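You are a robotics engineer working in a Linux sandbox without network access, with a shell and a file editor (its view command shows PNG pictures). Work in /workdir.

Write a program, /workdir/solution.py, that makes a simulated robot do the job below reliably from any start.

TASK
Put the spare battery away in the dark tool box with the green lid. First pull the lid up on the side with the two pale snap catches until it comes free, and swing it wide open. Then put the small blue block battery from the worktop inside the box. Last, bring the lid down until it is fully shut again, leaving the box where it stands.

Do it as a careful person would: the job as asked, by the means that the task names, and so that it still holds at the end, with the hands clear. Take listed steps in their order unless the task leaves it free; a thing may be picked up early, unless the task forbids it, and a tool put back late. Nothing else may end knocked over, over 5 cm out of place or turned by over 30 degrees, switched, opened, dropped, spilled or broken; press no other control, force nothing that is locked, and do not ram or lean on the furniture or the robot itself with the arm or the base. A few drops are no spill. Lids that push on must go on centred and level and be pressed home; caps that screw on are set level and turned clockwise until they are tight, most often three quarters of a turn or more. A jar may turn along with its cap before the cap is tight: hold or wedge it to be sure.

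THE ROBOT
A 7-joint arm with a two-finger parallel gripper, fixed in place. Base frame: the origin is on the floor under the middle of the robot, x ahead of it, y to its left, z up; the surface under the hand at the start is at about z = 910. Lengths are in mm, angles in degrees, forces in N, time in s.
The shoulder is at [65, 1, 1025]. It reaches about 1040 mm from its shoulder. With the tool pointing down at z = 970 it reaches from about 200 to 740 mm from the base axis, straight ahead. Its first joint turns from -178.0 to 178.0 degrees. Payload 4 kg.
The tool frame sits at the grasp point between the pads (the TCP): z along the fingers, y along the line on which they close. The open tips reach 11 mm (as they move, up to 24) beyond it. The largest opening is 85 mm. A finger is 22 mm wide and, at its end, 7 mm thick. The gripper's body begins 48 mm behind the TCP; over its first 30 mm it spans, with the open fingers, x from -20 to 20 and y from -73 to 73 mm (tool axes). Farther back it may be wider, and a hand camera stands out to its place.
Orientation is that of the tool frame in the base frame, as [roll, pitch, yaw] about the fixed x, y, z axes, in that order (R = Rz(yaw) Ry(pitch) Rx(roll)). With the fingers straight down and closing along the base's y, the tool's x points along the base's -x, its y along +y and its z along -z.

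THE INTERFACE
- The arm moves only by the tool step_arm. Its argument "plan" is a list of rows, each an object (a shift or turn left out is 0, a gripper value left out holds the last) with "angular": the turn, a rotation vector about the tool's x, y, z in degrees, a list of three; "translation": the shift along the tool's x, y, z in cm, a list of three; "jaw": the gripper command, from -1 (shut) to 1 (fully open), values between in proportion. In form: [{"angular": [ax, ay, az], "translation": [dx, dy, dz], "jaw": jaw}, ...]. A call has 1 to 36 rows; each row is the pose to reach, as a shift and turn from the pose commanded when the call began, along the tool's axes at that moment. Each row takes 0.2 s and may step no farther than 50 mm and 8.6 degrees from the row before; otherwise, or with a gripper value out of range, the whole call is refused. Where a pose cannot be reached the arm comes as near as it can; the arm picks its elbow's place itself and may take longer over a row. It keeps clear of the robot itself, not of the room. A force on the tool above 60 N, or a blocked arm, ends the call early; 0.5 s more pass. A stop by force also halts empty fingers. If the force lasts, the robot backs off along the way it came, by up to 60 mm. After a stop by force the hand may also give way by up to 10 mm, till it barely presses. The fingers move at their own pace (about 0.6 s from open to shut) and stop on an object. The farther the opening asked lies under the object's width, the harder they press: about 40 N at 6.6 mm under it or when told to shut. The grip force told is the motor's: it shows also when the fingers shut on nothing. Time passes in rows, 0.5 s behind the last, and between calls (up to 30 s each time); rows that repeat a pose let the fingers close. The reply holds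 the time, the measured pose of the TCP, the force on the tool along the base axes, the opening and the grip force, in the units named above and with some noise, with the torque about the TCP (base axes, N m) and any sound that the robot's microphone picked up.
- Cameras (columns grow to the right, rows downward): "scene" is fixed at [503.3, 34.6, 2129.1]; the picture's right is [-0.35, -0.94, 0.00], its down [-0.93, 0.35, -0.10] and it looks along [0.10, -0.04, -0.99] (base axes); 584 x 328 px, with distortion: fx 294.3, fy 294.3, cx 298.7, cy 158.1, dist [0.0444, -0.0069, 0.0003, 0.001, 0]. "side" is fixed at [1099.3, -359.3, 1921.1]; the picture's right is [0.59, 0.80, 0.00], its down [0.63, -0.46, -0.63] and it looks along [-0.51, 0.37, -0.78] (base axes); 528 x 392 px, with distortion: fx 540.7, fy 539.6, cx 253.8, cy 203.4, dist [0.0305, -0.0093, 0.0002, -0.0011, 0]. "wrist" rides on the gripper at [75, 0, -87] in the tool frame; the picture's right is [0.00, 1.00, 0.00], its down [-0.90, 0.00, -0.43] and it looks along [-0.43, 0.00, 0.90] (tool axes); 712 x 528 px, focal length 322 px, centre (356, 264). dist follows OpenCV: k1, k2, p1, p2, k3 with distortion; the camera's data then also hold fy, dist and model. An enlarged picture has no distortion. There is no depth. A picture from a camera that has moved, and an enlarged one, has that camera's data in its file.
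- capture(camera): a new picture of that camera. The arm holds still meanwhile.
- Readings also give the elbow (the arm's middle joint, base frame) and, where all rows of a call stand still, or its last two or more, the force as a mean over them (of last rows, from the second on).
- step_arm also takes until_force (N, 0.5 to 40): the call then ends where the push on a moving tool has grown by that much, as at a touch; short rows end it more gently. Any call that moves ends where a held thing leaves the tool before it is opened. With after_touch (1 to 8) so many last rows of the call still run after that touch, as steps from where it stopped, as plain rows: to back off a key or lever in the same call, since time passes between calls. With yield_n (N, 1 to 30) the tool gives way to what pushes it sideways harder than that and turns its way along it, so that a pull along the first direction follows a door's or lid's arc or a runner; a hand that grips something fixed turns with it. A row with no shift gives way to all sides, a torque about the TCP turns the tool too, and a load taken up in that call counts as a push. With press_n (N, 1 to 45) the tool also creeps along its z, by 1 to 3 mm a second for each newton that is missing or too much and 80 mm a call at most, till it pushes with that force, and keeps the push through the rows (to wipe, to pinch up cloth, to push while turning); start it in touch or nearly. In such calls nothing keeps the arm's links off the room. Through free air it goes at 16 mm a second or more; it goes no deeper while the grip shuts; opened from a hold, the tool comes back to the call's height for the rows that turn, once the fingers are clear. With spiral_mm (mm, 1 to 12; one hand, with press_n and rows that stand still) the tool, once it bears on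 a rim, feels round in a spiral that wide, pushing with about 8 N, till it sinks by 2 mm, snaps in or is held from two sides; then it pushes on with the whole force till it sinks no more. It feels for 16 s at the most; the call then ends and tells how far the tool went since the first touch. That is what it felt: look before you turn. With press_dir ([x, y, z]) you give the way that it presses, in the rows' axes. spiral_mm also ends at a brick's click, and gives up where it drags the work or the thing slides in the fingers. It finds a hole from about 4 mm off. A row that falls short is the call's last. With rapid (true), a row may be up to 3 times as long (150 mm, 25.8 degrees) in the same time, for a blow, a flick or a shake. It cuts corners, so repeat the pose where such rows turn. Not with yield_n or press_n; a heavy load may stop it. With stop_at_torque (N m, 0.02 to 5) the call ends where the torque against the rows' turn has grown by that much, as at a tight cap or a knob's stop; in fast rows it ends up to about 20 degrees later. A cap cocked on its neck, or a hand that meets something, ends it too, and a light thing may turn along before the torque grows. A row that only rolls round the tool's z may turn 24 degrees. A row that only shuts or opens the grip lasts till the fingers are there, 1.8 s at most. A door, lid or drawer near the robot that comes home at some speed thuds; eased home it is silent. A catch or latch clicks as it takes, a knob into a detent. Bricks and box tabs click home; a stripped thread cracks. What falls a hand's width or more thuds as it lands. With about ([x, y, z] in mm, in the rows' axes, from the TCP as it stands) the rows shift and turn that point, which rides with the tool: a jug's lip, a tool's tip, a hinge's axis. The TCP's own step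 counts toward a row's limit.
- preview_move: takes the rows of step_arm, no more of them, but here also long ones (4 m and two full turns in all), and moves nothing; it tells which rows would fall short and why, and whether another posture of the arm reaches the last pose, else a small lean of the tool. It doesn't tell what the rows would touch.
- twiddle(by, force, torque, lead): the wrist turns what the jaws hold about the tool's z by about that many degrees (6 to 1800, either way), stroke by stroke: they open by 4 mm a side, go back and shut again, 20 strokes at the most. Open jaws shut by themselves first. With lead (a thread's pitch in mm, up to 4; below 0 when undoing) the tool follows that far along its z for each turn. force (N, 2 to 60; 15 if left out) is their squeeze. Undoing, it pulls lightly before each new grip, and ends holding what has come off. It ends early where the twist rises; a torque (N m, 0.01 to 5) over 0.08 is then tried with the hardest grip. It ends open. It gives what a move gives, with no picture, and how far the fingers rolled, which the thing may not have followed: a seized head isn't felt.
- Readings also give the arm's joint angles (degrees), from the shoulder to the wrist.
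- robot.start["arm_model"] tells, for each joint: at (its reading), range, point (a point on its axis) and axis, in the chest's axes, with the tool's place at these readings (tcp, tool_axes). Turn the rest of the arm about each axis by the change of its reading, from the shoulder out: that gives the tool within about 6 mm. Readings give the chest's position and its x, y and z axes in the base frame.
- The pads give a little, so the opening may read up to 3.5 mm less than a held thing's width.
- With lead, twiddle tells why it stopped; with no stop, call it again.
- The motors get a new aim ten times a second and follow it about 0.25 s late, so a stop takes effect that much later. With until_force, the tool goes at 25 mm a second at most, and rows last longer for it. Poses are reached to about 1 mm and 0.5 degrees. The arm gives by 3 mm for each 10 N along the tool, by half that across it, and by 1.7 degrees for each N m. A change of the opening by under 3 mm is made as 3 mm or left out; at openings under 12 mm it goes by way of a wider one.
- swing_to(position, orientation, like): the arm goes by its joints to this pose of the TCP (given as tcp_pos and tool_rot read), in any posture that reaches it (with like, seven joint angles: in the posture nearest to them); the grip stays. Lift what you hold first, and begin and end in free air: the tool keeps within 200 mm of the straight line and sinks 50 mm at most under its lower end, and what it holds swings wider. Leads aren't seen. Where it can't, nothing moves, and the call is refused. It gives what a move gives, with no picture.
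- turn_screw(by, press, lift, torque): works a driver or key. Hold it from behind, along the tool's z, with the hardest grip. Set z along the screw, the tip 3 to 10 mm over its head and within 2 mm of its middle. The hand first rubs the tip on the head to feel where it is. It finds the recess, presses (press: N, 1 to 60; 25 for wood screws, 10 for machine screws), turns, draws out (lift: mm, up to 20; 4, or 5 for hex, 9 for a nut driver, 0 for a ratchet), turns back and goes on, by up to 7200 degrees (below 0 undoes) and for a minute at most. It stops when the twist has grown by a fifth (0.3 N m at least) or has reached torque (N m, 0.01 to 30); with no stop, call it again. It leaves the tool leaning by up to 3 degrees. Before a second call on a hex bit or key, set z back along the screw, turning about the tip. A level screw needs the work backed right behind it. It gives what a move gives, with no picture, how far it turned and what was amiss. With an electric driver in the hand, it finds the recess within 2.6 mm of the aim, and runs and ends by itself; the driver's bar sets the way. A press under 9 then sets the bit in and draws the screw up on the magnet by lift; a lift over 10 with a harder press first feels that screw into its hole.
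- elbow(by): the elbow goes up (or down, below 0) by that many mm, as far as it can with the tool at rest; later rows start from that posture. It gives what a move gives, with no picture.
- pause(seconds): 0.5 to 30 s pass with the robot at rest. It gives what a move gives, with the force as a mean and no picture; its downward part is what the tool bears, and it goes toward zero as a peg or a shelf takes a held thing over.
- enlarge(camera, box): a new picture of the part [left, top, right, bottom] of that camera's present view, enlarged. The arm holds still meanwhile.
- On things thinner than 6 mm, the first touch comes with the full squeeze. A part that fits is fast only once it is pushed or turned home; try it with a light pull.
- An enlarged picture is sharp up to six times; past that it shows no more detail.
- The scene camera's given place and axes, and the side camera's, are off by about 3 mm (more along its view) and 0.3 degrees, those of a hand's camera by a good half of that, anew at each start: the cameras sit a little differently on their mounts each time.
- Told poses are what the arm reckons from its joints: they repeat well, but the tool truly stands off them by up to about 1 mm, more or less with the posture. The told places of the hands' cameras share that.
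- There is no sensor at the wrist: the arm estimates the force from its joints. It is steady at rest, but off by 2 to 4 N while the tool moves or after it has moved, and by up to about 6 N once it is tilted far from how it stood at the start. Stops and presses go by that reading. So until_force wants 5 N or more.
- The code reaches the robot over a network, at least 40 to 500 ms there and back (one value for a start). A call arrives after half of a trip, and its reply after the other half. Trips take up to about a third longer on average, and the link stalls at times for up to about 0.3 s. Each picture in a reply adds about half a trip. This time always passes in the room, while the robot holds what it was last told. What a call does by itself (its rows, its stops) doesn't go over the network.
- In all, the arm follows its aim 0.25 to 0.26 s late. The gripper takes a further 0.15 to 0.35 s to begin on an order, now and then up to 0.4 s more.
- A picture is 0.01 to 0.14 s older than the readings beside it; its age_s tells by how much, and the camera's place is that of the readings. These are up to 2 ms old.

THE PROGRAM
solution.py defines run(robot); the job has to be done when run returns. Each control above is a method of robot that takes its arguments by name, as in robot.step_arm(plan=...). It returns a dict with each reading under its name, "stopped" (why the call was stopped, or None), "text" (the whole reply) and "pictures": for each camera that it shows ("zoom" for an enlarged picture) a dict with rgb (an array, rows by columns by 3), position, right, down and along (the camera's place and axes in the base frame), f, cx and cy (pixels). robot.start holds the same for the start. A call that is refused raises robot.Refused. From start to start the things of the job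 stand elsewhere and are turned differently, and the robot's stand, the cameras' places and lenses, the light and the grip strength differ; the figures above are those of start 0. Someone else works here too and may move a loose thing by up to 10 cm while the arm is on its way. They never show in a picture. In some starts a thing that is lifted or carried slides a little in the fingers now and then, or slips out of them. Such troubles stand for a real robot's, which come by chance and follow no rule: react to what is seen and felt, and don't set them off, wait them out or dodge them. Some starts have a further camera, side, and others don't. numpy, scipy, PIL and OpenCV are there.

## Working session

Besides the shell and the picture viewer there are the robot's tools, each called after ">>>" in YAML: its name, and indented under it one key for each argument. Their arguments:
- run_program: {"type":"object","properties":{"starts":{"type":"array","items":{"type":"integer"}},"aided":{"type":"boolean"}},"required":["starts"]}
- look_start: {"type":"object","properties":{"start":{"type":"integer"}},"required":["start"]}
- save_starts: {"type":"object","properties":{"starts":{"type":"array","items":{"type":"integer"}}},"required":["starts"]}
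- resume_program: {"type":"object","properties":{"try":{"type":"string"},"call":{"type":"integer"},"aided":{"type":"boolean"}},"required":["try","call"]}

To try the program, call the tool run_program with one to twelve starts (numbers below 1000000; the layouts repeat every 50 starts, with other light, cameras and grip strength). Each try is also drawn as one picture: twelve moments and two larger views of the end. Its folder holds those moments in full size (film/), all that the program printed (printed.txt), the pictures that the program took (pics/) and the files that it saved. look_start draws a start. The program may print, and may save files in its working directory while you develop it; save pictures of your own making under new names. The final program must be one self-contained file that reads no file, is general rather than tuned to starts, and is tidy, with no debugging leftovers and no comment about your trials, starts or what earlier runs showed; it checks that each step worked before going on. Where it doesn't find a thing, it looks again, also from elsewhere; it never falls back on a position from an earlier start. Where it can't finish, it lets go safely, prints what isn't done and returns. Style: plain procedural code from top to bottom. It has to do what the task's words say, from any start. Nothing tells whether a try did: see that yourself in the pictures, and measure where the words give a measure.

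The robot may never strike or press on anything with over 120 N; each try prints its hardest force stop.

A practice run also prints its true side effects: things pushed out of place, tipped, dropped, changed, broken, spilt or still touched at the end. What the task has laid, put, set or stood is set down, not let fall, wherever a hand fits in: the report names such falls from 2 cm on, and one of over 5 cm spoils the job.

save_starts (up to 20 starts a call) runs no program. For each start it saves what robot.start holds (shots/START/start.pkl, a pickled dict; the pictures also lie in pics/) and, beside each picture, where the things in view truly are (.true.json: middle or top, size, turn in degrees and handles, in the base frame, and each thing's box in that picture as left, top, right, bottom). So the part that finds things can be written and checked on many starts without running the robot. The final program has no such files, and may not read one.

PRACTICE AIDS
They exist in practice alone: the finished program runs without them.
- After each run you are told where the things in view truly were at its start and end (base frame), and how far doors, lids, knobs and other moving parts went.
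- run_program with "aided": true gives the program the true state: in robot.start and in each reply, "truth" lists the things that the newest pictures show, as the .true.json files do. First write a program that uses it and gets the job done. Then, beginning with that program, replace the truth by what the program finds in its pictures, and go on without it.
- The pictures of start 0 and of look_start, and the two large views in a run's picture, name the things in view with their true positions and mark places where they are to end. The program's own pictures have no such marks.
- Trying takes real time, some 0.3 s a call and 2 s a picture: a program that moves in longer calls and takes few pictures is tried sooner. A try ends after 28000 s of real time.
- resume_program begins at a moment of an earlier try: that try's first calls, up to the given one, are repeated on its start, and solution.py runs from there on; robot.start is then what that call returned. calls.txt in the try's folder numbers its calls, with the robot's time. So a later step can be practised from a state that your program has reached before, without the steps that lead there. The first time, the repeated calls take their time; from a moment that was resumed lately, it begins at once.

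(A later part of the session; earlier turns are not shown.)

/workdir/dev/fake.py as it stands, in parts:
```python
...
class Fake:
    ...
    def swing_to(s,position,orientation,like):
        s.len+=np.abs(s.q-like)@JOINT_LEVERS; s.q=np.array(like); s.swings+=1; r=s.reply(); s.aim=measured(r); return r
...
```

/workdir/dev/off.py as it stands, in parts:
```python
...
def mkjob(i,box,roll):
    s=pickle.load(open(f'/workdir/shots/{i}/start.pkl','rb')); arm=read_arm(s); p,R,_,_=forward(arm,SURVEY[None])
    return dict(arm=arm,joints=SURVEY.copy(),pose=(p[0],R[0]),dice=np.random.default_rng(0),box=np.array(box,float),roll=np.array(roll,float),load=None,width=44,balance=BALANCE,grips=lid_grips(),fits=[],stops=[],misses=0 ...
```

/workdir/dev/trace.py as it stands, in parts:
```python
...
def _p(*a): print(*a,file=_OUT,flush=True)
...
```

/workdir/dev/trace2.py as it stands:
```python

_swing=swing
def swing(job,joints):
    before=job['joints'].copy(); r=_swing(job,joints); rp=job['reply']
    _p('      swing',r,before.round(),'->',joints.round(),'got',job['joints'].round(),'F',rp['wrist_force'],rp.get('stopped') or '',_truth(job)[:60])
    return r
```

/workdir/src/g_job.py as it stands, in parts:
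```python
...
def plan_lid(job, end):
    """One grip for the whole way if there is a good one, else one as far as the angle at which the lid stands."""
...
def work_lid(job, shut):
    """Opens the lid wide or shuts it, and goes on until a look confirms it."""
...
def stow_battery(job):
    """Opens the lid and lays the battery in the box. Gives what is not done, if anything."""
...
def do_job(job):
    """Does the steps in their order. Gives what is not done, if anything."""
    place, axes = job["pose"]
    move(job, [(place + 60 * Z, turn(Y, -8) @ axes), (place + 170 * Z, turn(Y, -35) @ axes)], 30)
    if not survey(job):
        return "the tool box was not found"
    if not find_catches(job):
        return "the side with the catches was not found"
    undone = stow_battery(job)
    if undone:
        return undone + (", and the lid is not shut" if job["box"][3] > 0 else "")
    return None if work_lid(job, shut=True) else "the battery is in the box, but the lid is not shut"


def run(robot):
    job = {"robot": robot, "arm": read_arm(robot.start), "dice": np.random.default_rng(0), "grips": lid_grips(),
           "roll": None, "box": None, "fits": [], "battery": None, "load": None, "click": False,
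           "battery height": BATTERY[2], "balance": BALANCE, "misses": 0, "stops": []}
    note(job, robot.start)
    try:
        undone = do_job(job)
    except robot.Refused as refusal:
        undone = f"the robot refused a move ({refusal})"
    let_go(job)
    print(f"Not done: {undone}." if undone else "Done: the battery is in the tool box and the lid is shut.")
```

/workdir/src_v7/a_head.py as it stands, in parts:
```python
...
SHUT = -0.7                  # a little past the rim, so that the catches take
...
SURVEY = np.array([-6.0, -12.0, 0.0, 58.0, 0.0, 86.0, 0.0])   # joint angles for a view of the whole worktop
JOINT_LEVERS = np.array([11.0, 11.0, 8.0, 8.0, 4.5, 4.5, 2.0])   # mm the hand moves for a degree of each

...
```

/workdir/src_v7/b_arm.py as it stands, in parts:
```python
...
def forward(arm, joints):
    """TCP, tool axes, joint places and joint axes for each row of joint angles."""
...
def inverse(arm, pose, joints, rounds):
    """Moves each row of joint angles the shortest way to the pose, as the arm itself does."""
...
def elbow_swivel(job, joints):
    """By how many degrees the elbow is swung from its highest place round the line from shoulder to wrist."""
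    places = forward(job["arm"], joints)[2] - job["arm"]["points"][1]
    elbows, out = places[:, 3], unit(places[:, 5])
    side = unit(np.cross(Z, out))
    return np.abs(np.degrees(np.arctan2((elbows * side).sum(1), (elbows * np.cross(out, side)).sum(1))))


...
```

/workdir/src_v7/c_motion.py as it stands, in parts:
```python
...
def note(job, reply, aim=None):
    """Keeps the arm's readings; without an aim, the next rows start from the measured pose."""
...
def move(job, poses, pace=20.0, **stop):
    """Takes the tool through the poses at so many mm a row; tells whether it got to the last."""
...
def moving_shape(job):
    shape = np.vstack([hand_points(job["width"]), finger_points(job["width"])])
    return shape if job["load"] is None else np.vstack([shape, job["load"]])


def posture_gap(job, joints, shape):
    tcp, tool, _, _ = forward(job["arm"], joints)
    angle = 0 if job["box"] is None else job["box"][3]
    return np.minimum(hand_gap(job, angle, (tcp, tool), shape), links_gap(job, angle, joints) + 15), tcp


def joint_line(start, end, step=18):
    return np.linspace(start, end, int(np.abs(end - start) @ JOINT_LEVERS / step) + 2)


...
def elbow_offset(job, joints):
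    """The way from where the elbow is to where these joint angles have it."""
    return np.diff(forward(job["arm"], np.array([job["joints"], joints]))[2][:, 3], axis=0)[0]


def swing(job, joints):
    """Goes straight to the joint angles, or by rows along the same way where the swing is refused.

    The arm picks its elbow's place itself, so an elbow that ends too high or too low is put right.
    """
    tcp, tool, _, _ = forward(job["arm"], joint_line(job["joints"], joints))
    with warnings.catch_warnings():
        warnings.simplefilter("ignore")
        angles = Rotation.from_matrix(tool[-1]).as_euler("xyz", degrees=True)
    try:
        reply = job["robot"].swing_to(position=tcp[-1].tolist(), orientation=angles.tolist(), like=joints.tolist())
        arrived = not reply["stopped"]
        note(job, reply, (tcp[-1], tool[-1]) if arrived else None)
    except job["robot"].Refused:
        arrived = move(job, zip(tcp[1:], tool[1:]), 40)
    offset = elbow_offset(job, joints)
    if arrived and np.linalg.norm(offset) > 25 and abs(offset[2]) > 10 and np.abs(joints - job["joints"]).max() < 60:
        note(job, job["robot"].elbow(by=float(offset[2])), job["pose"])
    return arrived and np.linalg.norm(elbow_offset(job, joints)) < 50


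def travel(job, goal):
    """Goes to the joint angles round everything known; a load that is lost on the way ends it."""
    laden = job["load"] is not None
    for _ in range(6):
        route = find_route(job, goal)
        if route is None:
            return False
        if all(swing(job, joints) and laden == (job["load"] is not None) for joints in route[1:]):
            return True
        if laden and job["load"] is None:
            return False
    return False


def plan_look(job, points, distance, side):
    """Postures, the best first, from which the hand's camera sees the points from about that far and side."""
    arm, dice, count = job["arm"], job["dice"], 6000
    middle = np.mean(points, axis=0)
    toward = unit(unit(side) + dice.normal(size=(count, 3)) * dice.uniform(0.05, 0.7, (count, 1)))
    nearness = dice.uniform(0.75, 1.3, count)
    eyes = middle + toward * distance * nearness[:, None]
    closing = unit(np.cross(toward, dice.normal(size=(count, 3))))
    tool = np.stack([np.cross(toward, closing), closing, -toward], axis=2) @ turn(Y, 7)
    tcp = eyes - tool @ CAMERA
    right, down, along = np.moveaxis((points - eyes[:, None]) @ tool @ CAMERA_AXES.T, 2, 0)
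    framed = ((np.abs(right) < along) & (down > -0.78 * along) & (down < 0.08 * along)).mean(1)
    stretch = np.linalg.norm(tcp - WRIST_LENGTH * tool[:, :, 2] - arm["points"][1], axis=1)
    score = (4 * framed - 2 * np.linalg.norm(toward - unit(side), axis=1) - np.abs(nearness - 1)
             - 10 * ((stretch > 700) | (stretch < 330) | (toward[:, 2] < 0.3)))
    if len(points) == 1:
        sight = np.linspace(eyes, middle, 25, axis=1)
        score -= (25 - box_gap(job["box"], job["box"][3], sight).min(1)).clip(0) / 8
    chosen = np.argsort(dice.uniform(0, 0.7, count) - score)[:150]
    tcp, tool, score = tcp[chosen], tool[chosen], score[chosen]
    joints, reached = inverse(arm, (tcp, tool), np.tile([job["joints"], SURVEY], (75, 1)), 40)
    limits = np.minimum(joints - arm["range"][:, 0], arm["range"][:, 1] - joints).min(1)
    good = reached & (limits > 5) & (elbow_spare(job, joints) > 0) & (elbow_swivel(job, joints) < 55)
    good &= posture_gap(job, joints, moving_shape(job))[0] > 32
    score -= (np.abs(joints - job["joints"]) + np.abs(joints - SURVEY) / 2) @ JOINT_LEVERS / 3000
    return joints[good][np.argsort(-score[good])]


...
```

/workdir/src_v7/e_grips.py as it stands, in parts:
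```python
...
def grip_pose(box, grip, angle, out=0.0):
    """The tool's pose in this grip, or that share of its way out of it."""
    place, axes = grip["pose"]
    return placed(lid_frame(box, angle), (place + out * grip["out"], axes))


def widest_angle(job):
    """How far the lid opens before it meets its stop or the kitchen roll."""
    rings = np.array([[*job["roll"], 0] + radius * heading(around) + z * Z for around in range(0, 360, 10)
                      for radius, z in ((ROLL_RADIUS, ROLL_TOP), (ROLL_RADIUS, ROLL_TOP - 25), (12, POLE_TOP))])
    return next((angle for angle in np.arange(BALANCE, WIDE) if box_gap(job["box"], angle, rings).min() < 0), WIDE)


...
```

```bash
cd /workdir && python3 - <<'E'
p='src/c_motion.py'; s=open(p).read()
old=s[s.index('def swing(job, joints):'):s.index('def travel(job, goal):')]
new='''def set_elbow(job, joints):
    """Puts right an elbow that the arm has placed too high or too low; tells whether it now stands as asked."""
    offset = elbow_offset(job, joints)
    if np.linalg.norm(offset) > 25 and abs(offset[2]) > 10 and np.abs(joints - job["joints"]).max() < 60:
        note(job, job["robot"].elbow(by=float(offset[2])), job["pose"])
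    return np.linalg.norm(elbow_offset(job, joints)) < 50


def creep(job, joints):
    """Goes straight to the joint angles by rows, which hold the hand to its way, and sets the elbow in between."""
    for stage in joint_line(job["joints"], joints, 160)[1:]:
        tcp, tool, _, _ = forward(job["arm"], joint_line(job["joints"], stage, 60))
        if not (move(job, zip(tcp[1:], tool[1:]), 40) and set_elbow(job, stage)):
            return False
    return True


def swing(job, joints):
    """Goes straight to the joint angles. With the elbow far to the side a swing might stray, so the arm creeps."""
    if elbow_swivel(job, joints[None])[0] > SWIVEL:
        return creep(job, joints)
    tcp, tool, _, _ = forward(job["arm"], joints[None])
    with warnings.catch_warnings():
        warnings.simplefilter("ignore")
        angles = Rotation.from_matrix(tool[0]).as_euler("xyz", degrees=True)
    try:
        reply = job["robot"].swing_to(position=tcp[0].tolist(), orientation=angles.tolist(), like=joints.tolist())
    except job["robot"].Refused:
        return creep(job, joints)
    note(job, reply, None if reply["stopped"] else (tcp[0], tool[0]))
    return not reply["stopped"] and set_elbow(job, joints)


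'''
s=s.replace(old,new).replace('(elbow_swivel(job, joints) < 55)','(elbow_swivel(job, joints) < SWIVEL)'); open(p,'w').write(s)
p='src/a_head.py'; s=open(p).read()
s=s.replace('''JOINT_LEVERS =''','''SWIVEL = 55.0                # with the elbow swung farther aside, a swing may end in another posture
JOINT_LEVERS ='''); open(p,'w').write(s)
E
cat >> dev/trace2.py <<'E'

_set_elbow=set_elbow
def set_elbow(job,joints):
    got=job['joints'].copy(); o=elbow_offset(job,joints); r=_set_elbow(job,joints)
    sh=moving_shape(job); g=posture_gap(job,np.array([joints,got,job['joints']]),sh)[0]
    if elbow_swivel(job,joints[None])[0]>SWIVEL or np.linalg.norm(o)>25: _p('        elbow',r,'swivel %.0f'%elbow_swivel(job,joints[None])[0],'off %.0f -> %.0f'%(np.linalg.norm(o),np.linalg.norm(elbow_offset(job,joints))),'dev %.0f -> %.0f'%(np.abs(got-joints).max(),np.abs(job['joints']-joints).max()),'gaps',g.round())
    return r
E
cat > dev/sv.py <<'E'
exec(open('/workdir/dev/off.py').read())
L=pickle.load(open('dev/lay50.pkl','rb'))
def one(k):
    job=mkjob(k,L[k][0],L[k][1]); out=[]
    for a,b in ((0,widest_angle(job)-2),(widest_angle(job),SHUT)):
        job['box'][3]=a; r=plan_lid(job,b)
        if not r: out.append(None); continue
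        g,j,e=r; J=j[None]
        for an in np.linspace(a,e,14): J,_=inverse(job['arm'],grip_pose(job['box'],g,an),J,6)
        out.append(elbow_swivel(job,np.array([j,J[0]])).round().astype(int).tolist())
    return k,out
from multiprocessing import Pool
with Pool(2) as p:
    for k,o in p.map(one,range(50)):
        if max(max(x) if x else 0 for x in o)>55: print(k,o)
E
timeout 560 python3 dev/sv.py
```

```text
0 [[11, 46], [0, 60]]
2 [[35, 91], [15, 37]]
5 [[23, 65], [1, 94]]
12 [[52, 94], [18, 119]]
14 [[51, 79], [6, 66]]
18 [[2, 91], [1, 39]]
22 [[23, 85], [8, 32]]
23 [[16, 65], [5, 85]]
24 [[7, 1], [57, 131]]
25 [[4, 22], [1, 58]]
27 [[3, 41], [2, 87]]
29 [[93, 5], [1, 62]]
30 [[12, 47], [7, 65]]
38 [[80, 5], [0, 78]]
39 [[1, 43], [1, 88]]
40 [[2, 5], [92, 81]]
41 [[11, 2], [41, 107]]
42 [[9, 8], [58, 122]]
44 [[9, 7], [41, 118]]
45 [[108, 24], [8, 80]]
46 [[11, 3], [41, 108]]
```

```bash
cd /workdir && cat src/*.py dev/trace.py dev/trace2.py > solution.py
```

```text
(no output)
```

>>> run_program:
  starts: [452,412,424,429,440,445]

```text
start 452: the program ran to its end; ended at 279 s after 127 calls; force stops 0; side effects: none; picture: runs/080_start452/film.png
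truly, at the start (base frame, mm): tool box lid middle [680.0, -107.0, 1077.0], turned to -0.0 degrees (shut 0.0, open 105.0); new battery middle [571.0, 108.0, 918.0], turned 63.0 degrees; tool box middle [680.0, -106.0, 971.0], turned 5.0 degrees; utensil drawer middle [565.0, -246.0, 800.0], slid to 0.0 (shut 0.0, open 430.0)
truly, at the end (base frame, mm): tool box lid middle [680.0, -106.0, 1077.0], turned to -0.0 degrees (shut 0.0, open 105.0); new battery middle [672.0, -116.0, 922.0], turned 155.0 degrees; tool box middle [680.0, -105.0, 971.0], turned 5.0 degrees
truly, parts that move: tool box lid turns from 0 (shut) to 105 (open) degrees: -0 at the start, -0 to 105 on the way, -0 at the end; utensil drawer slides from 0 (shut) to 430 (open) mm: 0 at the start, 0 to 0 on the way, 0 at the end; microwave door turns from 0 (shut) to 95 (open) degrees: 0 at the start, 0 to 0 on the way, 0 at the end; microwave time dial turns from 0 (shut) to 300 (open) degrees: 0 at the start, 0 to 0 on the way, 0 at the end; microwave stop button slides from 0 (shut) to 2 (open) mm: -0 at the start, -0 to -0 on the way, -0 at the end; back side wall socket switch turns from 0 (shut) to 16 (open) degrees: 16 at the start, 16 to 16 on the way, 16 at the end; front side wall socket switch turns from 0 (shut) to 16 (open) degrees: 16 at the start, 16 to 16 on the way, 16 at the end; pepper mill head turns from 0 (shut) to 360 (open) degrees: -0 at the start, -0 to -0 on the way, -0 at the end
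Done: the battery is in the tool box and the lid is shut.

start 412: the program ran to its end; ended at 327 s after 181 calls; force stops 0; side effects: none; picture: runs/080_start412/film.png
truly, at the start (base frame, mm): tool box lid middle [529.0, -41.0, 1077.0], turned to -0.0 degrees (shut 0.0, open 105.0); new battery middle [537.0, 124.0, 918.0], turned -152.0 degrees; tool box middle [529.0, -40.0, 971.0], turned 5.0 degrees
truly, at the end (base frame, mm): tool box lid middle [528.0, -40.0, 1077.0], turned to -0.0 degrees (shut 0.0, open 105.0); new battery middle [566.0, -36.0, 922.0], turned -72.0 degrees; tool box middle [528.0, -39.0, 971.0], turned 4.0 degrees
truly, parts that move: tool box lid turns from 0 (shut) to 105 (open) degrees: -0 at the start, -0 to 105 on the way, -0 at the end; cutlery drawer slides from 0 (shut) to 430 (open) mm: 0 at the start, 0 to 0 on the way, 0 at the end; utensil drawer slides from 0 (shut) to 430 (open) mm: 0 at the start, 0 to 0 on the way, 0 at the end; plate drawer slides from 0 (shut) to 430 (open) mm: 0 at the start, 0 to 0 on the way, 0 at the end; tea towel drawer slides from 0 (shut) to 430 (open) mm: 0 at the start, 0 to 0 on the way, 0 at the end
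Done: the battery is in the tool box and the lid is shut.

start 424: the program ran to its end; ended at 359 s after 183 calls; force stops 0; side effects: none; picture: runs/080_start424/film.png
truly, at the start (base frame, mm): tool box lid middle [604.0, -222.0, 1077.0], turned to -0.0 degrees (shut 0.0, open 105.0); new battery middle [643.0, -18.0, 918.0], turned 95.0 degrees; tool box middle [604.0, -221.0, 971.0], turned -15.0 degrees; roasting trivet middle [745.0, 150.0, 922.0], turned -90.0 degrees; cutlery drawer middle [615.0, 229.0, 800.0], slid to 0.0 (shut 0.0, open 430.0); wire trivet middle [720.0, 400.0, 921.0], turned -90.0 degrees
truly, at the end (base frame, mm): tool box lid middle [603.0, -226.0, 1077.0], turned to -0.0 degrees (shut 0.0, open 105.0); new battery middle [607.0, -252.0, 922.0], turned 135.0 degrees; tool box middle [603.0, -225.0, 971.0], turned -15.0 degrees
truly, parts that move: tool box lid turns from 0 (shut) to 105 (open) degrees: -0 at the start, -0 to 105 on the way, -0 at the end; cutlery drawer slides from 0 (shut) to 430 (open) mm: 0 at the start, 0 to 0 on the way, 0 at the end; utensil drawer slides from 0 (shut) to 430 (open) mm: 0 at the start, 0 to 0 on the way, 0 at the end; plate drawer slides from 0 (shut) to 430 (open) mm: 0 at the start, 0 to 0 on the way, 0 at the end; tea towel drawer slides from 0 (shut) to 430 (open) mm: 0 at the start, 0 to 0 on the way, 0 at the end; microwave time dial turns from 0 (shut) to 300 (open) degrees: 0 at the start, 0 to 0 on the way, 0 at the end; microwave stop button slides from 0 (shut) to 2 (open) mm: -0 at the start, -0 to -0 on the way, -0 at the end; microwave door turns from 0 (shut) to 95 (open) degrees: 0 at the start, 0 to 0 on the way, 0 at the end
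The battery slipped out of the fingers.
The battery slipped out of the fingers.
Done: the battery is in the tool box and the lid is shut.

start 429: the program ran to its end; ended at 331 s after 169 calls; force stops 0; side effects: none; picture: runs/080_start429/film.png
truly, at the start (base frame, mm): tool box lid middle [599.0, -174.0, 1077.0], turned to -0.0 degrees (shut 0.0, open 105.0); new battery middle [475.0, 215.0, 918.0], turned 151.0 degrees; tool box middle [599.0, -173.0, 971.0], turned 23.0 degrees; roasting trivet middle [745.0, 200.0, 922.0], turned -90.0 degrees
truly, at the end (base frame, mm): tool box lid middle [600.0, -174.0, 1077.0], turned to -0.0 degrees (shut 0.0, open 105.0); new battery middle [604.0, -189.0, 922.0], turned 158.0 degrees; tool box middle [599.0, -173.0, 971.0], turned 23.0 degrees
truly, parts that move: tool box lid turns from 0 (shut) to 105 (open) degrees: -0 at the start, -0 to 105 on the way, -0 at the end; microwave door turns from 0 (shut) to 95 (open) degrees: 0 at the start, 0 to 0 on the way, 0 at the end; microwave time dial turns from 0 (shut) to 300 (open) degrees: 0 at the start, 0 to 0 on the way, 0 at the end; cutlery drawer slides from 0 (shut) to 430 (open) mm: 0 at the start, 0 to 0 on the way, 0 at the end
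Done: the battery is in the tool box and the lid is shut.

start 440: the program ran to its end; ended at 462 s after 228 calls; force stops 0; side effects: none; picture: runs/080_start440/film.png
truly, at the start (base frame, mm): tool box lid middle [514.0, -135.0, 1077.0], turned to -0.0 degrees (shut 0.0, open 105.0); new battery middle [420.0, 268.0, 918.0], turned -2.0 degrees; tool box middle [513.0, -135.0, 971.0], turned 78.0 degrees; roasting trivet middle [695.0, 200.0, 922.0], turned -90.0 degrees
truly, at the end (base frame, mm): tool box lid middle [510.0, -132.0, 1077.0], turned to -0.0 degrees (shut 0.0, open 105.0); new battery middle [506.0, -132.0, 922.0], turned 79.0 degrees; tool box middle [509.0, -132.0, 971.0], turned 78.0 degrees
truly, parts that move: tool box lid turns from 0 (shut) to 105 (open) degrees: -0 at the start, -0 to 105 on the way, -0 at the end; microwave door turns from 0 (shut) to 95 (open) degrees: 0 at the start, 0 to 0 on the way, 0 at the end; front side wall socket switch turns from 0 (shut) to 16 (open) degrees: 16 at the start, 16 to 16 on the way, 16 at the end; back side wall socket switch turns from 0 (shut) to 16 (open) degrees: 16 at the start, 16 to 16 on the way, 16 at the end; utensil drawer slides from 0 (shut) to 430 (open) mm: 0 at the start, 0 to 0 on the way, 0 at the end
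Done: the battery is in the tool box and the lid is shut.

start 445: the program ran to its end; ended at 327 s after 147 calls; force stops 0; side effects: none; picture: runs/080_start445/film.png
truly, at the start (base frame, mm): tool box lid middle [606.0, -242.0, 1077.0], turned to -0.0 degrees (shut 0.0, open 105.0); new battery middle [566.0, -41.0, 918.0], turned -25.0 degrees; tool box middle [606.0, -241.0, 971.0], turned 17.0 degrees; roasting trivet middle [745.0, 150.0, 922.0], turned -90.0 degrees; wire trivet middle [720.0, 400.0, 921.0], turned -90.0 degrees
truly, at the end (base frame, mm): tool box lid middle [607.0, -238.0, 1077.0], turned to -0.0 degrees (shut 0.0, open 105.0); new battery middle [624.0, -243.0, 922.0], turned 3.0 degrees; tool box middle [607.0, -237.0, 971.0], turned 18.0 degrees
truly, parts that move: tool box lid turns from 0 (shut) to 105 (open) degrees: -0 at the start, -0 to 105 on the way, -0 at the end; microwave door turns from 0 (shut) to 95 (open) degrees: 0 at the start, 0 to 0 on the way, 0 at the end; front side wall socket switch turns from 0 (shut) to 16 (open) degrees: 16 at the start, 16 to 16 on the way, 16 at the end; back side wall socket switch turns from 0 (shut) to 16 (open) degrees: 16 at the start, 16 to 16 on the way, 16 at the end
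Done: the battery is in the tool box and the lid is shut.
```

```bash
cd /workdir && for d in runs/080_*; do echo "== $d $(grep -c ' elbow ' $d/trace.txt) elbow lines, $(grep -c 'swing False' $d/trace.txt) swings False, $(grep -c 'travel False' $d/trace.txt) travel False"; grep ' elbow ' $d/trace.txt | awk '{print $2,$4,$6,$8,$10,$12,$14,$15,$16,$17}' | tr -d '[]' | awk '{ if ($1=="False" || $3>40 || $5>12 || $8<$7-8) print }'; grep -E 'swing False|stopped|reach' $d/trace.txt | grep -v 'changed by as much' | cut -c1-220; done
```

```text
== runs/080_start412 21 elbow lines, 0 swings False, 0 travel False
== runs/080_start424 10 elbow lines, 1 swings False, 1 travel False
True 66 10 10 15 15 53. 52. 52. 
    . t 163.6 [550.9, 16.8, 983.3] w 0.0 F [0.4, -0.7, -1.0] stopped in row 7: the held thing left the tool; the commanded pose is now the measured one stopped in row 7: the held thing left the tool; the commanded pose i
   . t 209.2 [555.5, 41.0, 994.4] w 0.0 F [1.5, -1.1, 0.7] the held thing left the tool; the commanded pose is now the measured one stopped: the held thing left the tool; the commanded pose is now the measured one
      swing False [18. 30. -1. 87. 32. 72. 68.] -> [19. 23. -3. 91. 28. 62. 37.] got [19. 25. -2. 89. 29. 66. 49.] F [1.5, -1.1, 0.7] the held thing left the tool; the commanded pose is now the measured one 
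== runs/080_start429 19 elbow lines, 0 swings False, 0 travel False
True 63 17 17 13 13 54. 54. 54. 
True 69 22 22 17 17 59. 59. 59. 
True 67 13 13 13 13 54. 54. 54. 
True 74 18 18 19 19 55. 55. 55. 
True 81 20 20 25 25 61. 61. 61. 
True 74 17 17 13 13 42. 41. 41. 
True 79 29 4 18 2 44. 44. 44. 
== runs/080_start440 24 elbow lines, 0 swings False, 0 travel False
== runs/080_start445 20 elbow lines, 0 swings False, 0 travel False
True 84 17 17 16 16 66. 66. 66. 
True 81 24 24 15 15 18. 18. 18. 
== runs/080_start452 9 elbow lines, 0 swings False, 0 travel False
```

```bash
cd /workdir && python3 - <<'E'
p='src/g_job.py'; s=open(p).read()
old=s[s.index('    undone = stow_battery(job)\n'):s.index('def run(robot)')]
new='''    found = job["box"].copy()
    undone = stow_battery(job)
    if undone:
        return undone + (", and the lid is not shut" if job["box"][3] > 0 else "")
    if not work_lid(job, shut=True):
        return "the battery is in the box, but the lid is not shut"
    if np.linalg.norm((job["box"] - found)[:2]) > 50 or abs(job["box"][2] - found[2]) > 30:
        return "the battery is in and the lid is shut, but the box no longer stands where it was found"
    return None


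'''
s=s.replace(old,new); open(p,'w').write(s)
E
bash dev/final.sh; rm -rf __pycache__; awk 'length>120' solution.py; python3 -c "
import ast;t=ast.parse(open('solution.py').read())
names={n.id for n in ast.walk(t) if isinstance(n,ast.Name) and isinstance(n.ctx,ast.Load)}
print([f.name for f in t.body if isinstance(f,ast.FunctionDef) and f.name not in names])"; cp solution.py solution_v8.py.bak; rm -rf src_v8; cp -r src src_v8; md5sum solution.py; tail -36 solution.py
```

```text
['run']
736152f4626c7b85a68ccd0bd7dfa620  solution.py
        job["load"] = None
    set_opening(job, min(job["width"] + 18, 85))
    move(job, [above], 10)
    travel(job, SURVEY)


def do_job(job):
    """Does the steps in their order. Gives what is not done, if anything."""
    place, axes = job["pose"]
    move(job, [(place + 60 * Z, turn(Y, -8) @ axes), (place + 170 * Z, turn(Y, -35) @ axes)], 30)
    if not survey(job):
        return "the tool box was not found"
    if not find_catches(job):
        return "the side with the catches was not found"
    found = job["box"].copy()
    undone = stow_battery(job)
    if undone:
        return undone + (", and the lid is not shut" if job["box"][3] > 0 else "")
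    if not work_lid(job, shut=True):
        return "the battery is in the box, but the lid is not shut"
    if np.linalg.norm((job["box"] - found)[:2]) > 50 or abs(job["box"][2] - found[2]) > 30:
        return "the battery is in and the lid is shut, but the box no longer stands where it was found"
    return None


def run(robot):
    job = {"robot": robot, "arm": read_arm(robot.start), "dice": np.random.default_rng(0), "grips": lid_grips(),
           "roll": None, "box": None, "fits": [], "battery": None, "load": None, "click": False,
           "battery height": BATTERY[2], "balance": BALANCE, "misses": 0, "stops": []}
    note(job, robot.start)
    try:
        undone = do_job(job)
    except robot.Refused as refusal:
        undone = f"the robot refused a move ({refusal})"
    let_go(job)
    print(f"Not done: {undone}." if undone else "Done: the battery is in the tool box and the lid is shut.")
```

>>> run_program:
  starts: [460,461,462,463,464,465,466,467,468,469]

```text
start 460: the program ran to its end; ended at 432 s after 186 calls; force stops 0; side effects: none; picture: runs/081_start460/film.png
truly, at the start (base frame, mm): tool box lid middle [490.0, -167.0, 1077.0], turned to -0.0 degrees (shut 0.0, open 105.0); new battery middle [413.0, 267.0, 918.0], turned 6.0 degrees; tool box middle [491.0, -167.0, 971.0], turned -85.0 degrees; utensil drawer middle [615.0, -296.0, 800.0], slid to 0.0 (shut 0.0, open 430.0); roasting trivet middle [745.0, 200.0, 922.0], turned -90.0 degrees
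truly, at the end (base frame, mm): tool box lid middle [495.0, -167.0, 1077.0], turned to -0.0 degrees (shut 0.0, open 105.0); new battery middle [479.0, -166.0, 922.0], turned 50.0 degrees; tool box middle [496.0, -167.0, 971.0], turned -85.0 degrees
truly, parts that move: tool box lid turns from 0 (shut) to 105 (open) degrees: -0 at the start, -0 to 105 on the way, -0 at the end; utensil drawer slides from 0 (shut) to 430 (open) mm: 0 at the start, 0 to 0 on the way, 0 at the end; cutlery drawer slides from 0 (shut) to 430 (open) mm: 0 at the start, 0 to 0 on the way, 0 at the end; microwave door turns from 0 (shut) to 95 (open) degrees: 0 at the start, 0 to 0 on the way, 0 at the end; plate drawer slides from 0 (shut) to 430 (open) mm: 0 at the start, 0 to 0 on the way, 0 at the end; tea towel drawer slides from 0 (shut) to 430 (open) mm: 0 at the start, 0 to 0 on the way, 0 at the end
Done: the battery is in the tool box and the lid is shut.

start 461: the program ran to its end; ended at 259 s after 126 calls; force stops 0; side effects: none; picture: runs/081_start461/film.png
truly, at the start (base frame, mm): tool box lid middle [752.0, -149.0, 1077.0], turned to -0.0 degrees (shut 0.0, open 105.0); new battery middle [488.0, 170.0, 918.0], turned -20.0 degrees; tool box middle [752.0, -150.0, 971.0], turned 164.0 degrees
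truly, at the end (base frame, mm): tool box lid middle [751.0, -150.0, 1077.0], turned to -0.0 degrees (shut 0.0, open 105.0); new battery middle [677.0, -131.0, 922.0], turned -15.0 degrees; tool box middle [751.0, -151.0, 971.0], turned 164.0 degrees
truly, parts that move: tool box lid turns from 0 (shut) to 105 (open) degrees: -0 at the start, -0 to 105 on the way, -0 at the end; cutlery drawer slides from 0 (shut) to 430 (open) mm: 0 at the start, 0 to 0 on the way, 0 at the end; utensil drawer slides from 0 (shut) to 430 (open) mm: 0 at the start, 0 to 0 on the way, 0 at the end; microwave door turns from 0 (shut) to 95 (open) degrees: 0 at the start, 0 to 0 on the way, 0 at the end; microwave stop button slides from 0 (shut) to 2 (open) mm: -0 at the start, -0 to -0 on the way, -0 at the end; microwave time dial turns from 0 (shut) to 300 (open) degrees: 0 at the start, 0 to 0 on the way, 0 at the end; microwave start button slides from 0 (shut) to 2 (open) mm: -0 at the start, -0 to -0 on the way, -0 at the end; front side wall socket switch turns from 0 (shut) to 16 (open) degrees: 16 at the start, 16 to 16 on the way, 16 at the end
The battery slipped out of the fingers.
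Done: the battery is in the tool box and the lid is shut.

start 462: the program ran to its end; ended at 364 s after 189 calls; force stops 0; side effects: none; picture: runs/081_start462/film.png
truly, at the start (base frame, mm): tool box lid middle [529.0, -41.0, 1077.0], turned to -0.0 degrees (shut 0.0, open 105.0); new battery middle [537.0, 124.0, 918.0], turned -152.0 degrees; tool box middle [529.0, -40.0, 971.0], turned 5.0 degrees
truly, at the end (base frame, mm): tool box lid middle [529.0, -40.0, 1077.0], turned to -0.0 degrees (shut 0.0, open 105.0); new battery middle [525.0, -24.0, 922.0], turned -130.0 degrees; tool box middle [529.0, -39.0, 971.0], turned 5.0 degrees
truly, parts that move: tool box lid turns from 0 (shut) to 105 (open) degrees: -0 at the start, -0 to 105 on the way, -0 at the end; cutlery drawer slides from 0 (shut) to 430 (open) mm: 0 at the start, 0 to 0 on the way, 0 at the end; front side wall socket switch turns from 0 (shut) to 16 (open) degrees: 16 at the start, 16 to 16 on the way, 16 at the end; back side wall socket switch turns from 0 (shut) to 16 (open) degrees: 16 at the start, 16 to 16 on the way, 16 at the end
Done: the battery is in the tool box and the lid is shut.

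start 463: the program ran to its end; ended at 222 s after 107 calls; force stops 0; side effects: none; picture: runs/081_start463/film.png
truly, at the start (base frame, mm): tool box lid middle [707.0, -199.0, 1077.0], turned to -0.0 degrees (shut 0.0, open 105.0); new battery middle [571.0, -29.0, 918.0], turned -51.0 degrees; tool box middle [707.0, -200.0, 971.0], turned -176.0 degrees; roasting trivet middle [745.0, 150.0, 922.0], turned -90.0 degrees; utensil drawer middle [615.0, -346.0, 800.0], slid to 0.0 (shut 0.0, open 430.0)
truly, at the end (base frame, mm): tool box lid middle [706.0, -198.0, 1077.0], turned to -0.0 degrees (shut 0.0, open 105.0); new battery middle [646.0, -220.0, 922.0], turned -40.0 degrees; tool box middle [706.0, -199.0, 971.0], turned -176.0 degrees
truly, parts that move: tool box lid turns from 0 (shut) to 105 (open) degrees: -0 at the start, -0 to 105 on the way, -0 at the end; utensil drawer slides from 0 (shut) to 430 (open) mm: 0 at the start, 0 to 0 on the way, 0 at the end; microwave door turns from 0 (shut) to 95 (open) degrees: 0 at the start, 0 to 0 on the way, 0 at the end; front side wall socket switch turns from 0 (shut) to 16 (open) degrees: 16 at the start, 16 to 16 on the way, 16 at the end; back side wall socket switch turns from 0 (shut) to 16 (open) degrees: 16 at the start, 16 to 16 on the way, 16 at the end; microwave time dial turns from 0 (shut) to 300 (open) degrees: 0 at the start, 0 to 0 on the way, 0 at the end; microwave start button slides from 0 (shut) to 2 (open) mm: -0 at the start, -0 to -0 on the way, -0 at the end; microwave stop button slides from 0 (shut) to 2 (open) mm: -0 at the start, -0 to -0 on the way, -0 at the end
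Done: the battery is in the tool box and the lid is shut.

start 464: the program ran to its end; ended at 289 s after 142 calls; force stops 0; side effects: none; picture: runs/081_start464/film.png
truly, at the start (base frame, mm): tool box lid middle [548.0, -118.0, 1077.0], turned to -0.0 degrees (shut 0.0, open 105.0); new battery middle [402.0, 248.0, 918.0], turned -158.0 degrees; tool box middle [548.0, -117.0, 971.0], turned 8.0 degrees; roasting trivet middle [695.0, 200.0, 922.0], turned -90.0 degrees
truly, at the end (base frame, mm): tool box lid middle [548.0, -118.0, 1077.0], turned to -0.0 degrees (shut 0.0, open 105.0); new battery middle [544.0, -117.0, 922.0], turned -172.0 degrees; tool box middle [548.0, -117.0, 971.0], turned 8.0 degrees
truly, parts that move: tool box lid turns from 0 (shut) to 105 (open) degrees: -0 at the start, -0 to 105 on the way, -0 at the end; cutlery drawer slides from 0 (shut) to 430 (open) mm: 0 at the start, 0 to 0 on the way, 0 at the end; utensil drawer slides from 0 (shut) to 430 (open) mm: 0 at the start, 0 to 0 on the way, 0 at the end; front side wall socket switch turns from 0 (shut) to 16 (open) degrees: 16 at the start, 16 to 16 on the way, 16 at the end; back side wall socket switch turns from 0 (shut) to 16 (open) degrees: 16 at the start, 16 to 16 on the way, 16 at the end; microwave door turns from 0 (shut) to 95 (open) degrees: 0 at the start, 0 to 0 on the way, 0 at the end
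Done: the battery is in the tool box and the lid is shut.

start 465: the program ran to its end; ended at 323 s after 158 calls; force stops 0; side effects: none; picture: runs/081_start465/film.png
truly, at the start (base frame, mm): tool box lid middle [862.0, -152.0, 1077.0], turned to -0.0 degrees (shut 0.0, open 105.0); new battery middle [579.0, 165.0, 918.0], turned 138.0 degrees; tool box middle [862.0, -151.0, 971.0], turned -1.0 degrees
truly, at the end (base frame, mm): tool box lid middle [863.0, -151.0, 1077.0], turned to -0.0 degrees (shut 0.0, open 105.0); new battery middle [804.0, -166.0, 922.0], turned 149.0 degrees; tool box middle [863.0, -150.0, 971.0], turned -1.0 degrees
truly, parts that move: tool box lid turns from 0 (shut) to 105 (open) degrees: -0 at the start, -0 to 105 on the way, -0 at the end; cutlery drawer slides from 0 (shut) to 430 (open) mm: 0 at the start, 0 to 0 on the way, 0 at the end; utensil drawer slides from 0 (shut) to 430 (open) mm: 0 at the start, 0 to 0 on the way, 0 at the end; microwave door turns from 0 (shut) to 95 (open) degrees: 0 at the start, 0 to 0 on the way, 0 at the end; microwave time dial turns from 0 (shut) to 300 (open) degrees: 0 at the start, 0 to 0 on the way, 0 at the end; microwave stop button slides from 0 (shut) to 2 (open) mm: -0 at the start, -0 to -0 on the way, -0 at the end; microwave start button slides from 0 (shut) to 2 (open) mm: -0 at the start, -0 to -0 on the way, -0 at the end; pepper mill head turns from 0 (shut) to 360 (open) degrees: -0 at the start, -0 to -0 on the way, -0 at the end
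The battery slipped out of the fingers.
Done: the battery is in the tool box and the lid is shut.

start 466: the program ran to its end; ended at 425 s after 246 calls; force stops 0; side effects: none; picture: runs/081_start466/film.png
truly, at the start (base frame, mm): tool box lid middle [757.0, -94.0, 1077.0], turned to -0.0 degrees (shut 0.0, open 105.0); new battery middle [453.0, 286.0, 918.0], turned -130.0 degrees; tool box middle [757.0, -95.0, 971.0], turned 156.0 degrees; utensil drawer middle [565.0, -246.0, 800.0], slid to 0.0 (shut 0.0, open 430.0)
truly, at the end (base frame, mm): tool box lid middle [758.0, -94.0, 1077.0], turned to -0.0 degrees (shut 0.0, open 105.0); new battery middle [684.0, -59.0, 922.0], turned 66.0 degrees; tool box middle [757.0, -95.0, 971.0], turned 156.0 degrees
truly, parts that move: tool box lid turns from 0 (shut) to 105 (open) degrees: -0 at the start, -0 to 105 on the way, -0 at the end; utensil drawer slides from 0 (shut) to 430 (open) mm: 0 at the start, 0 to 0 on the way, 0 at the end; microwave time dial turns from 0 (shut) to 300 (open) degrees: 0 at the start, 0 to 0 on the way, 0 at the end; cutlery drawer slides from 0 (shut) to 430 (open) mm: 0 at the start, 0 to 0 on the way, 0 at the end; microwave door turns from 0 (shut) to 95 (open) degrees: 0 at the start, 0 to 0 on the way, 0 at the end; pepper mill head turns from 0 (shut) to 360 (open) degrees: -0 at the start, -0 to -0 on the way, -0 at the end; microwave stop button slides from 0 (shut) to 2 (open) mm: -0 at the start, -0 to -0 on the way, -0 at the end; microwave start button slides from 0 (shut) to 2 (open) mm: -0 at the start, -0 to -0 on the way, -0 at the end
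The battery slipped out of the fingers.
The battery slipped out of the fingers.
Done: the battery is in the tool box and the lid is shut.

start 467: the program ran to its end; ended at 319 s after 163 calls; force stops 0; side effects: none; picture: runs/081_start467/film.png
truly, at the start (base frame, mm): tool box lid middle [740.0, -113.0, 1077.0], turned to -0.0 degrees (shut 0.0, open 105.0); new battery middle [451.0, 400.0, 918.0], turned 9.0 degrees; tool box middle [741.0, -114.0, 971.0], turned -150.0 degrees
truly, at the end (base frame, mm): tool box lid middle [740.0, -112.0, 1077.0], turned to -0.0 degrees (shut 0.0, open 105.0); new battery middle [681.0, -165.0, 922.0], turned -14.0 degrees; tool box middle [740.0, -112.0, 971.0], turned -150.0 degrees
truly, parts that move: tool box lid turns from 0 (shut) to 105 (open) degrees: -0 at the start, -0 to 105 on the way, -0 at the end; cutlery drawer slides from 0 (shut) to 430 (open) mm: 0 at the start, 0 to 0 on the way, 0 at the end; pepper mill head turns from 0 (shut) to 360 (open) degrees: -0 at the start, -0 to -0 on the way, -0 at the end; microwave door turns from 0 (shut) to 95 (open) degrees: 0 at the start, 0 to 0 on the way, 0 at the end; utensil drawer slides from 0 (shut) to 430 (open) mm: 0 at the start, 0 to 0 on the way, 0 at the end; microwave time dial turns from 0 (shut) to 300 (open) degrees: 0 at the start, 0 to 0 on the way, 0 at the end; microwave stop button slides from 0 (shut) to 2 (open) mm: -0 at the start, -0 to -0 on the way, -0 at the end; microwave start button slides from 0 (shut) to 2 (open) mm: -0 at the start, -0 to -0 on the way, -0 at the end
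Done: the battery is in the tool box and the lid is shut.

start 468: the program ran to its end; ended at 248 s after 143 calls; force stops 0; side effects: none; picture: runs/081_start468/film.png
truly, at the start (base frame, mm): tool box lid middle [824.0, -172.0, 1077.0], turned to -0.0 degrees (shut 0.0, open 105.0); new battery middle [605.0, 12.0, 918.0], turned -95.0 degrees; tool box middle [824.0, -171.0, 971.0], turned 12.0 degrees; roasting trivet middle [745.0, 200.0, 922.0], turned -90.0 degrees
truly, at the end (base frame, mm): tool box lid middle [824.0, -172.0, 1077.0], turned to -0.0 degrees (shut 0.0, open 105.0); new battery middle [788.0, -197.0, 922.0], turned -3.0 degrees; tool box middle [824.0, -171.0, 971.0], turned 12.0 degrees
truly, parts that move: tool box lid turns from 0 (shut) to 105 (open) degrees: -0 at the start, -0 to 105 on the way, -0 at the end; microwave door turns from 0 (shut) to 95 (open) degrees: 0 at the start, 0 to 0 on the way, 0 at the end; microwave time dial turns from 0 (shut) to 300 (open) degrees: 0 at the start, 0 to 0 on the way, 0 at the end; microwave stop button slides from 0 (shut) to 2 (open) mm: -0 at the start, -0 to -0 on the way, -0 at the end; microwave start button slides from 0 (shut) to 2 (open) mm: -0 at the start, -0 to -0 on the way, -0 at the end; front side wall socket switch turns from 0 (shut) to 16 (open) degrees: 16 at the start, 16 to 16 on the way, 16 at the end; back side wall socket switch turns from 0 (shut) to 16 (open) degrees: 16 at the start, 16 to 16 on the way, 16 at the end
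The lip could not be used, so the lid was moved by its carrying handle.
The lip could not be used, so the lid was moved by its carrying handle.
Done: the battery is in the tool box and the lid is shut.

start 469: the program ran to its end; ended at 260 s after 147 calls; force stops 0; side effects: none; picture: runs/081_start469/film.png
truly, at the start (base frame, mm): tool box lid middle [642.0, 22.0, 1077.0], turned to -0.0 degrees (shut 0.0, open 105.0); new battery middle [445.0, 217.0, 918.0], turned -93.0 degrees; tool box middle [642.0, 23.0, 971.0], turned -1.0 degrees; roasting trivet middle [695.0, 250.0, 922.0], turned -90.0 degrees
truly, at the end (base frame, mm): tool box lid middle [642.0, 24.0, 1077.0], turned to -0.0 degrees (shut 0.0, open 105.0); new battery middle [659.0, 1.0, 922.0], turned -31.0 degrees; tool box middle [642.0, 25.0, 971.0], turned -1.0 degrees
truly, parts that move: tool box lid turns from 0 (shut) to 105 (open) degrees: -0 at the start, -0 to 105 on the way, -0 at the end; front side wall socket switch turns from 0 (shut) to 16 (open) degrees: 16 at the start, 16 to 16 on the way, 16 at the end; back side wall socket switch turns from 0 (shut) to 16 (open) degrees: 16 at the start, 16 to 16 on the way, 16 at the end; microwave time dial turns from 0 (shut) to 300 (open) degrees: 0 at the start, 0 to 0 on the way, 0 at the end; microwave stop button slides from 0 (shut) to 2 (open) mm: -0 at the start, -0 to -0 on the way, -0 at the end; microwave start button slides from 0 (shut) to 2 (open) mm: -0 at the start, -0 to -0 on the way, -0 at the end; microwave door turns from 0 (shut) to 95 (open) degrees: 0 at the start, 0 to 0 on the way, 0 at the end
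Done: the battery is in the tool box and the lid is shut.
```

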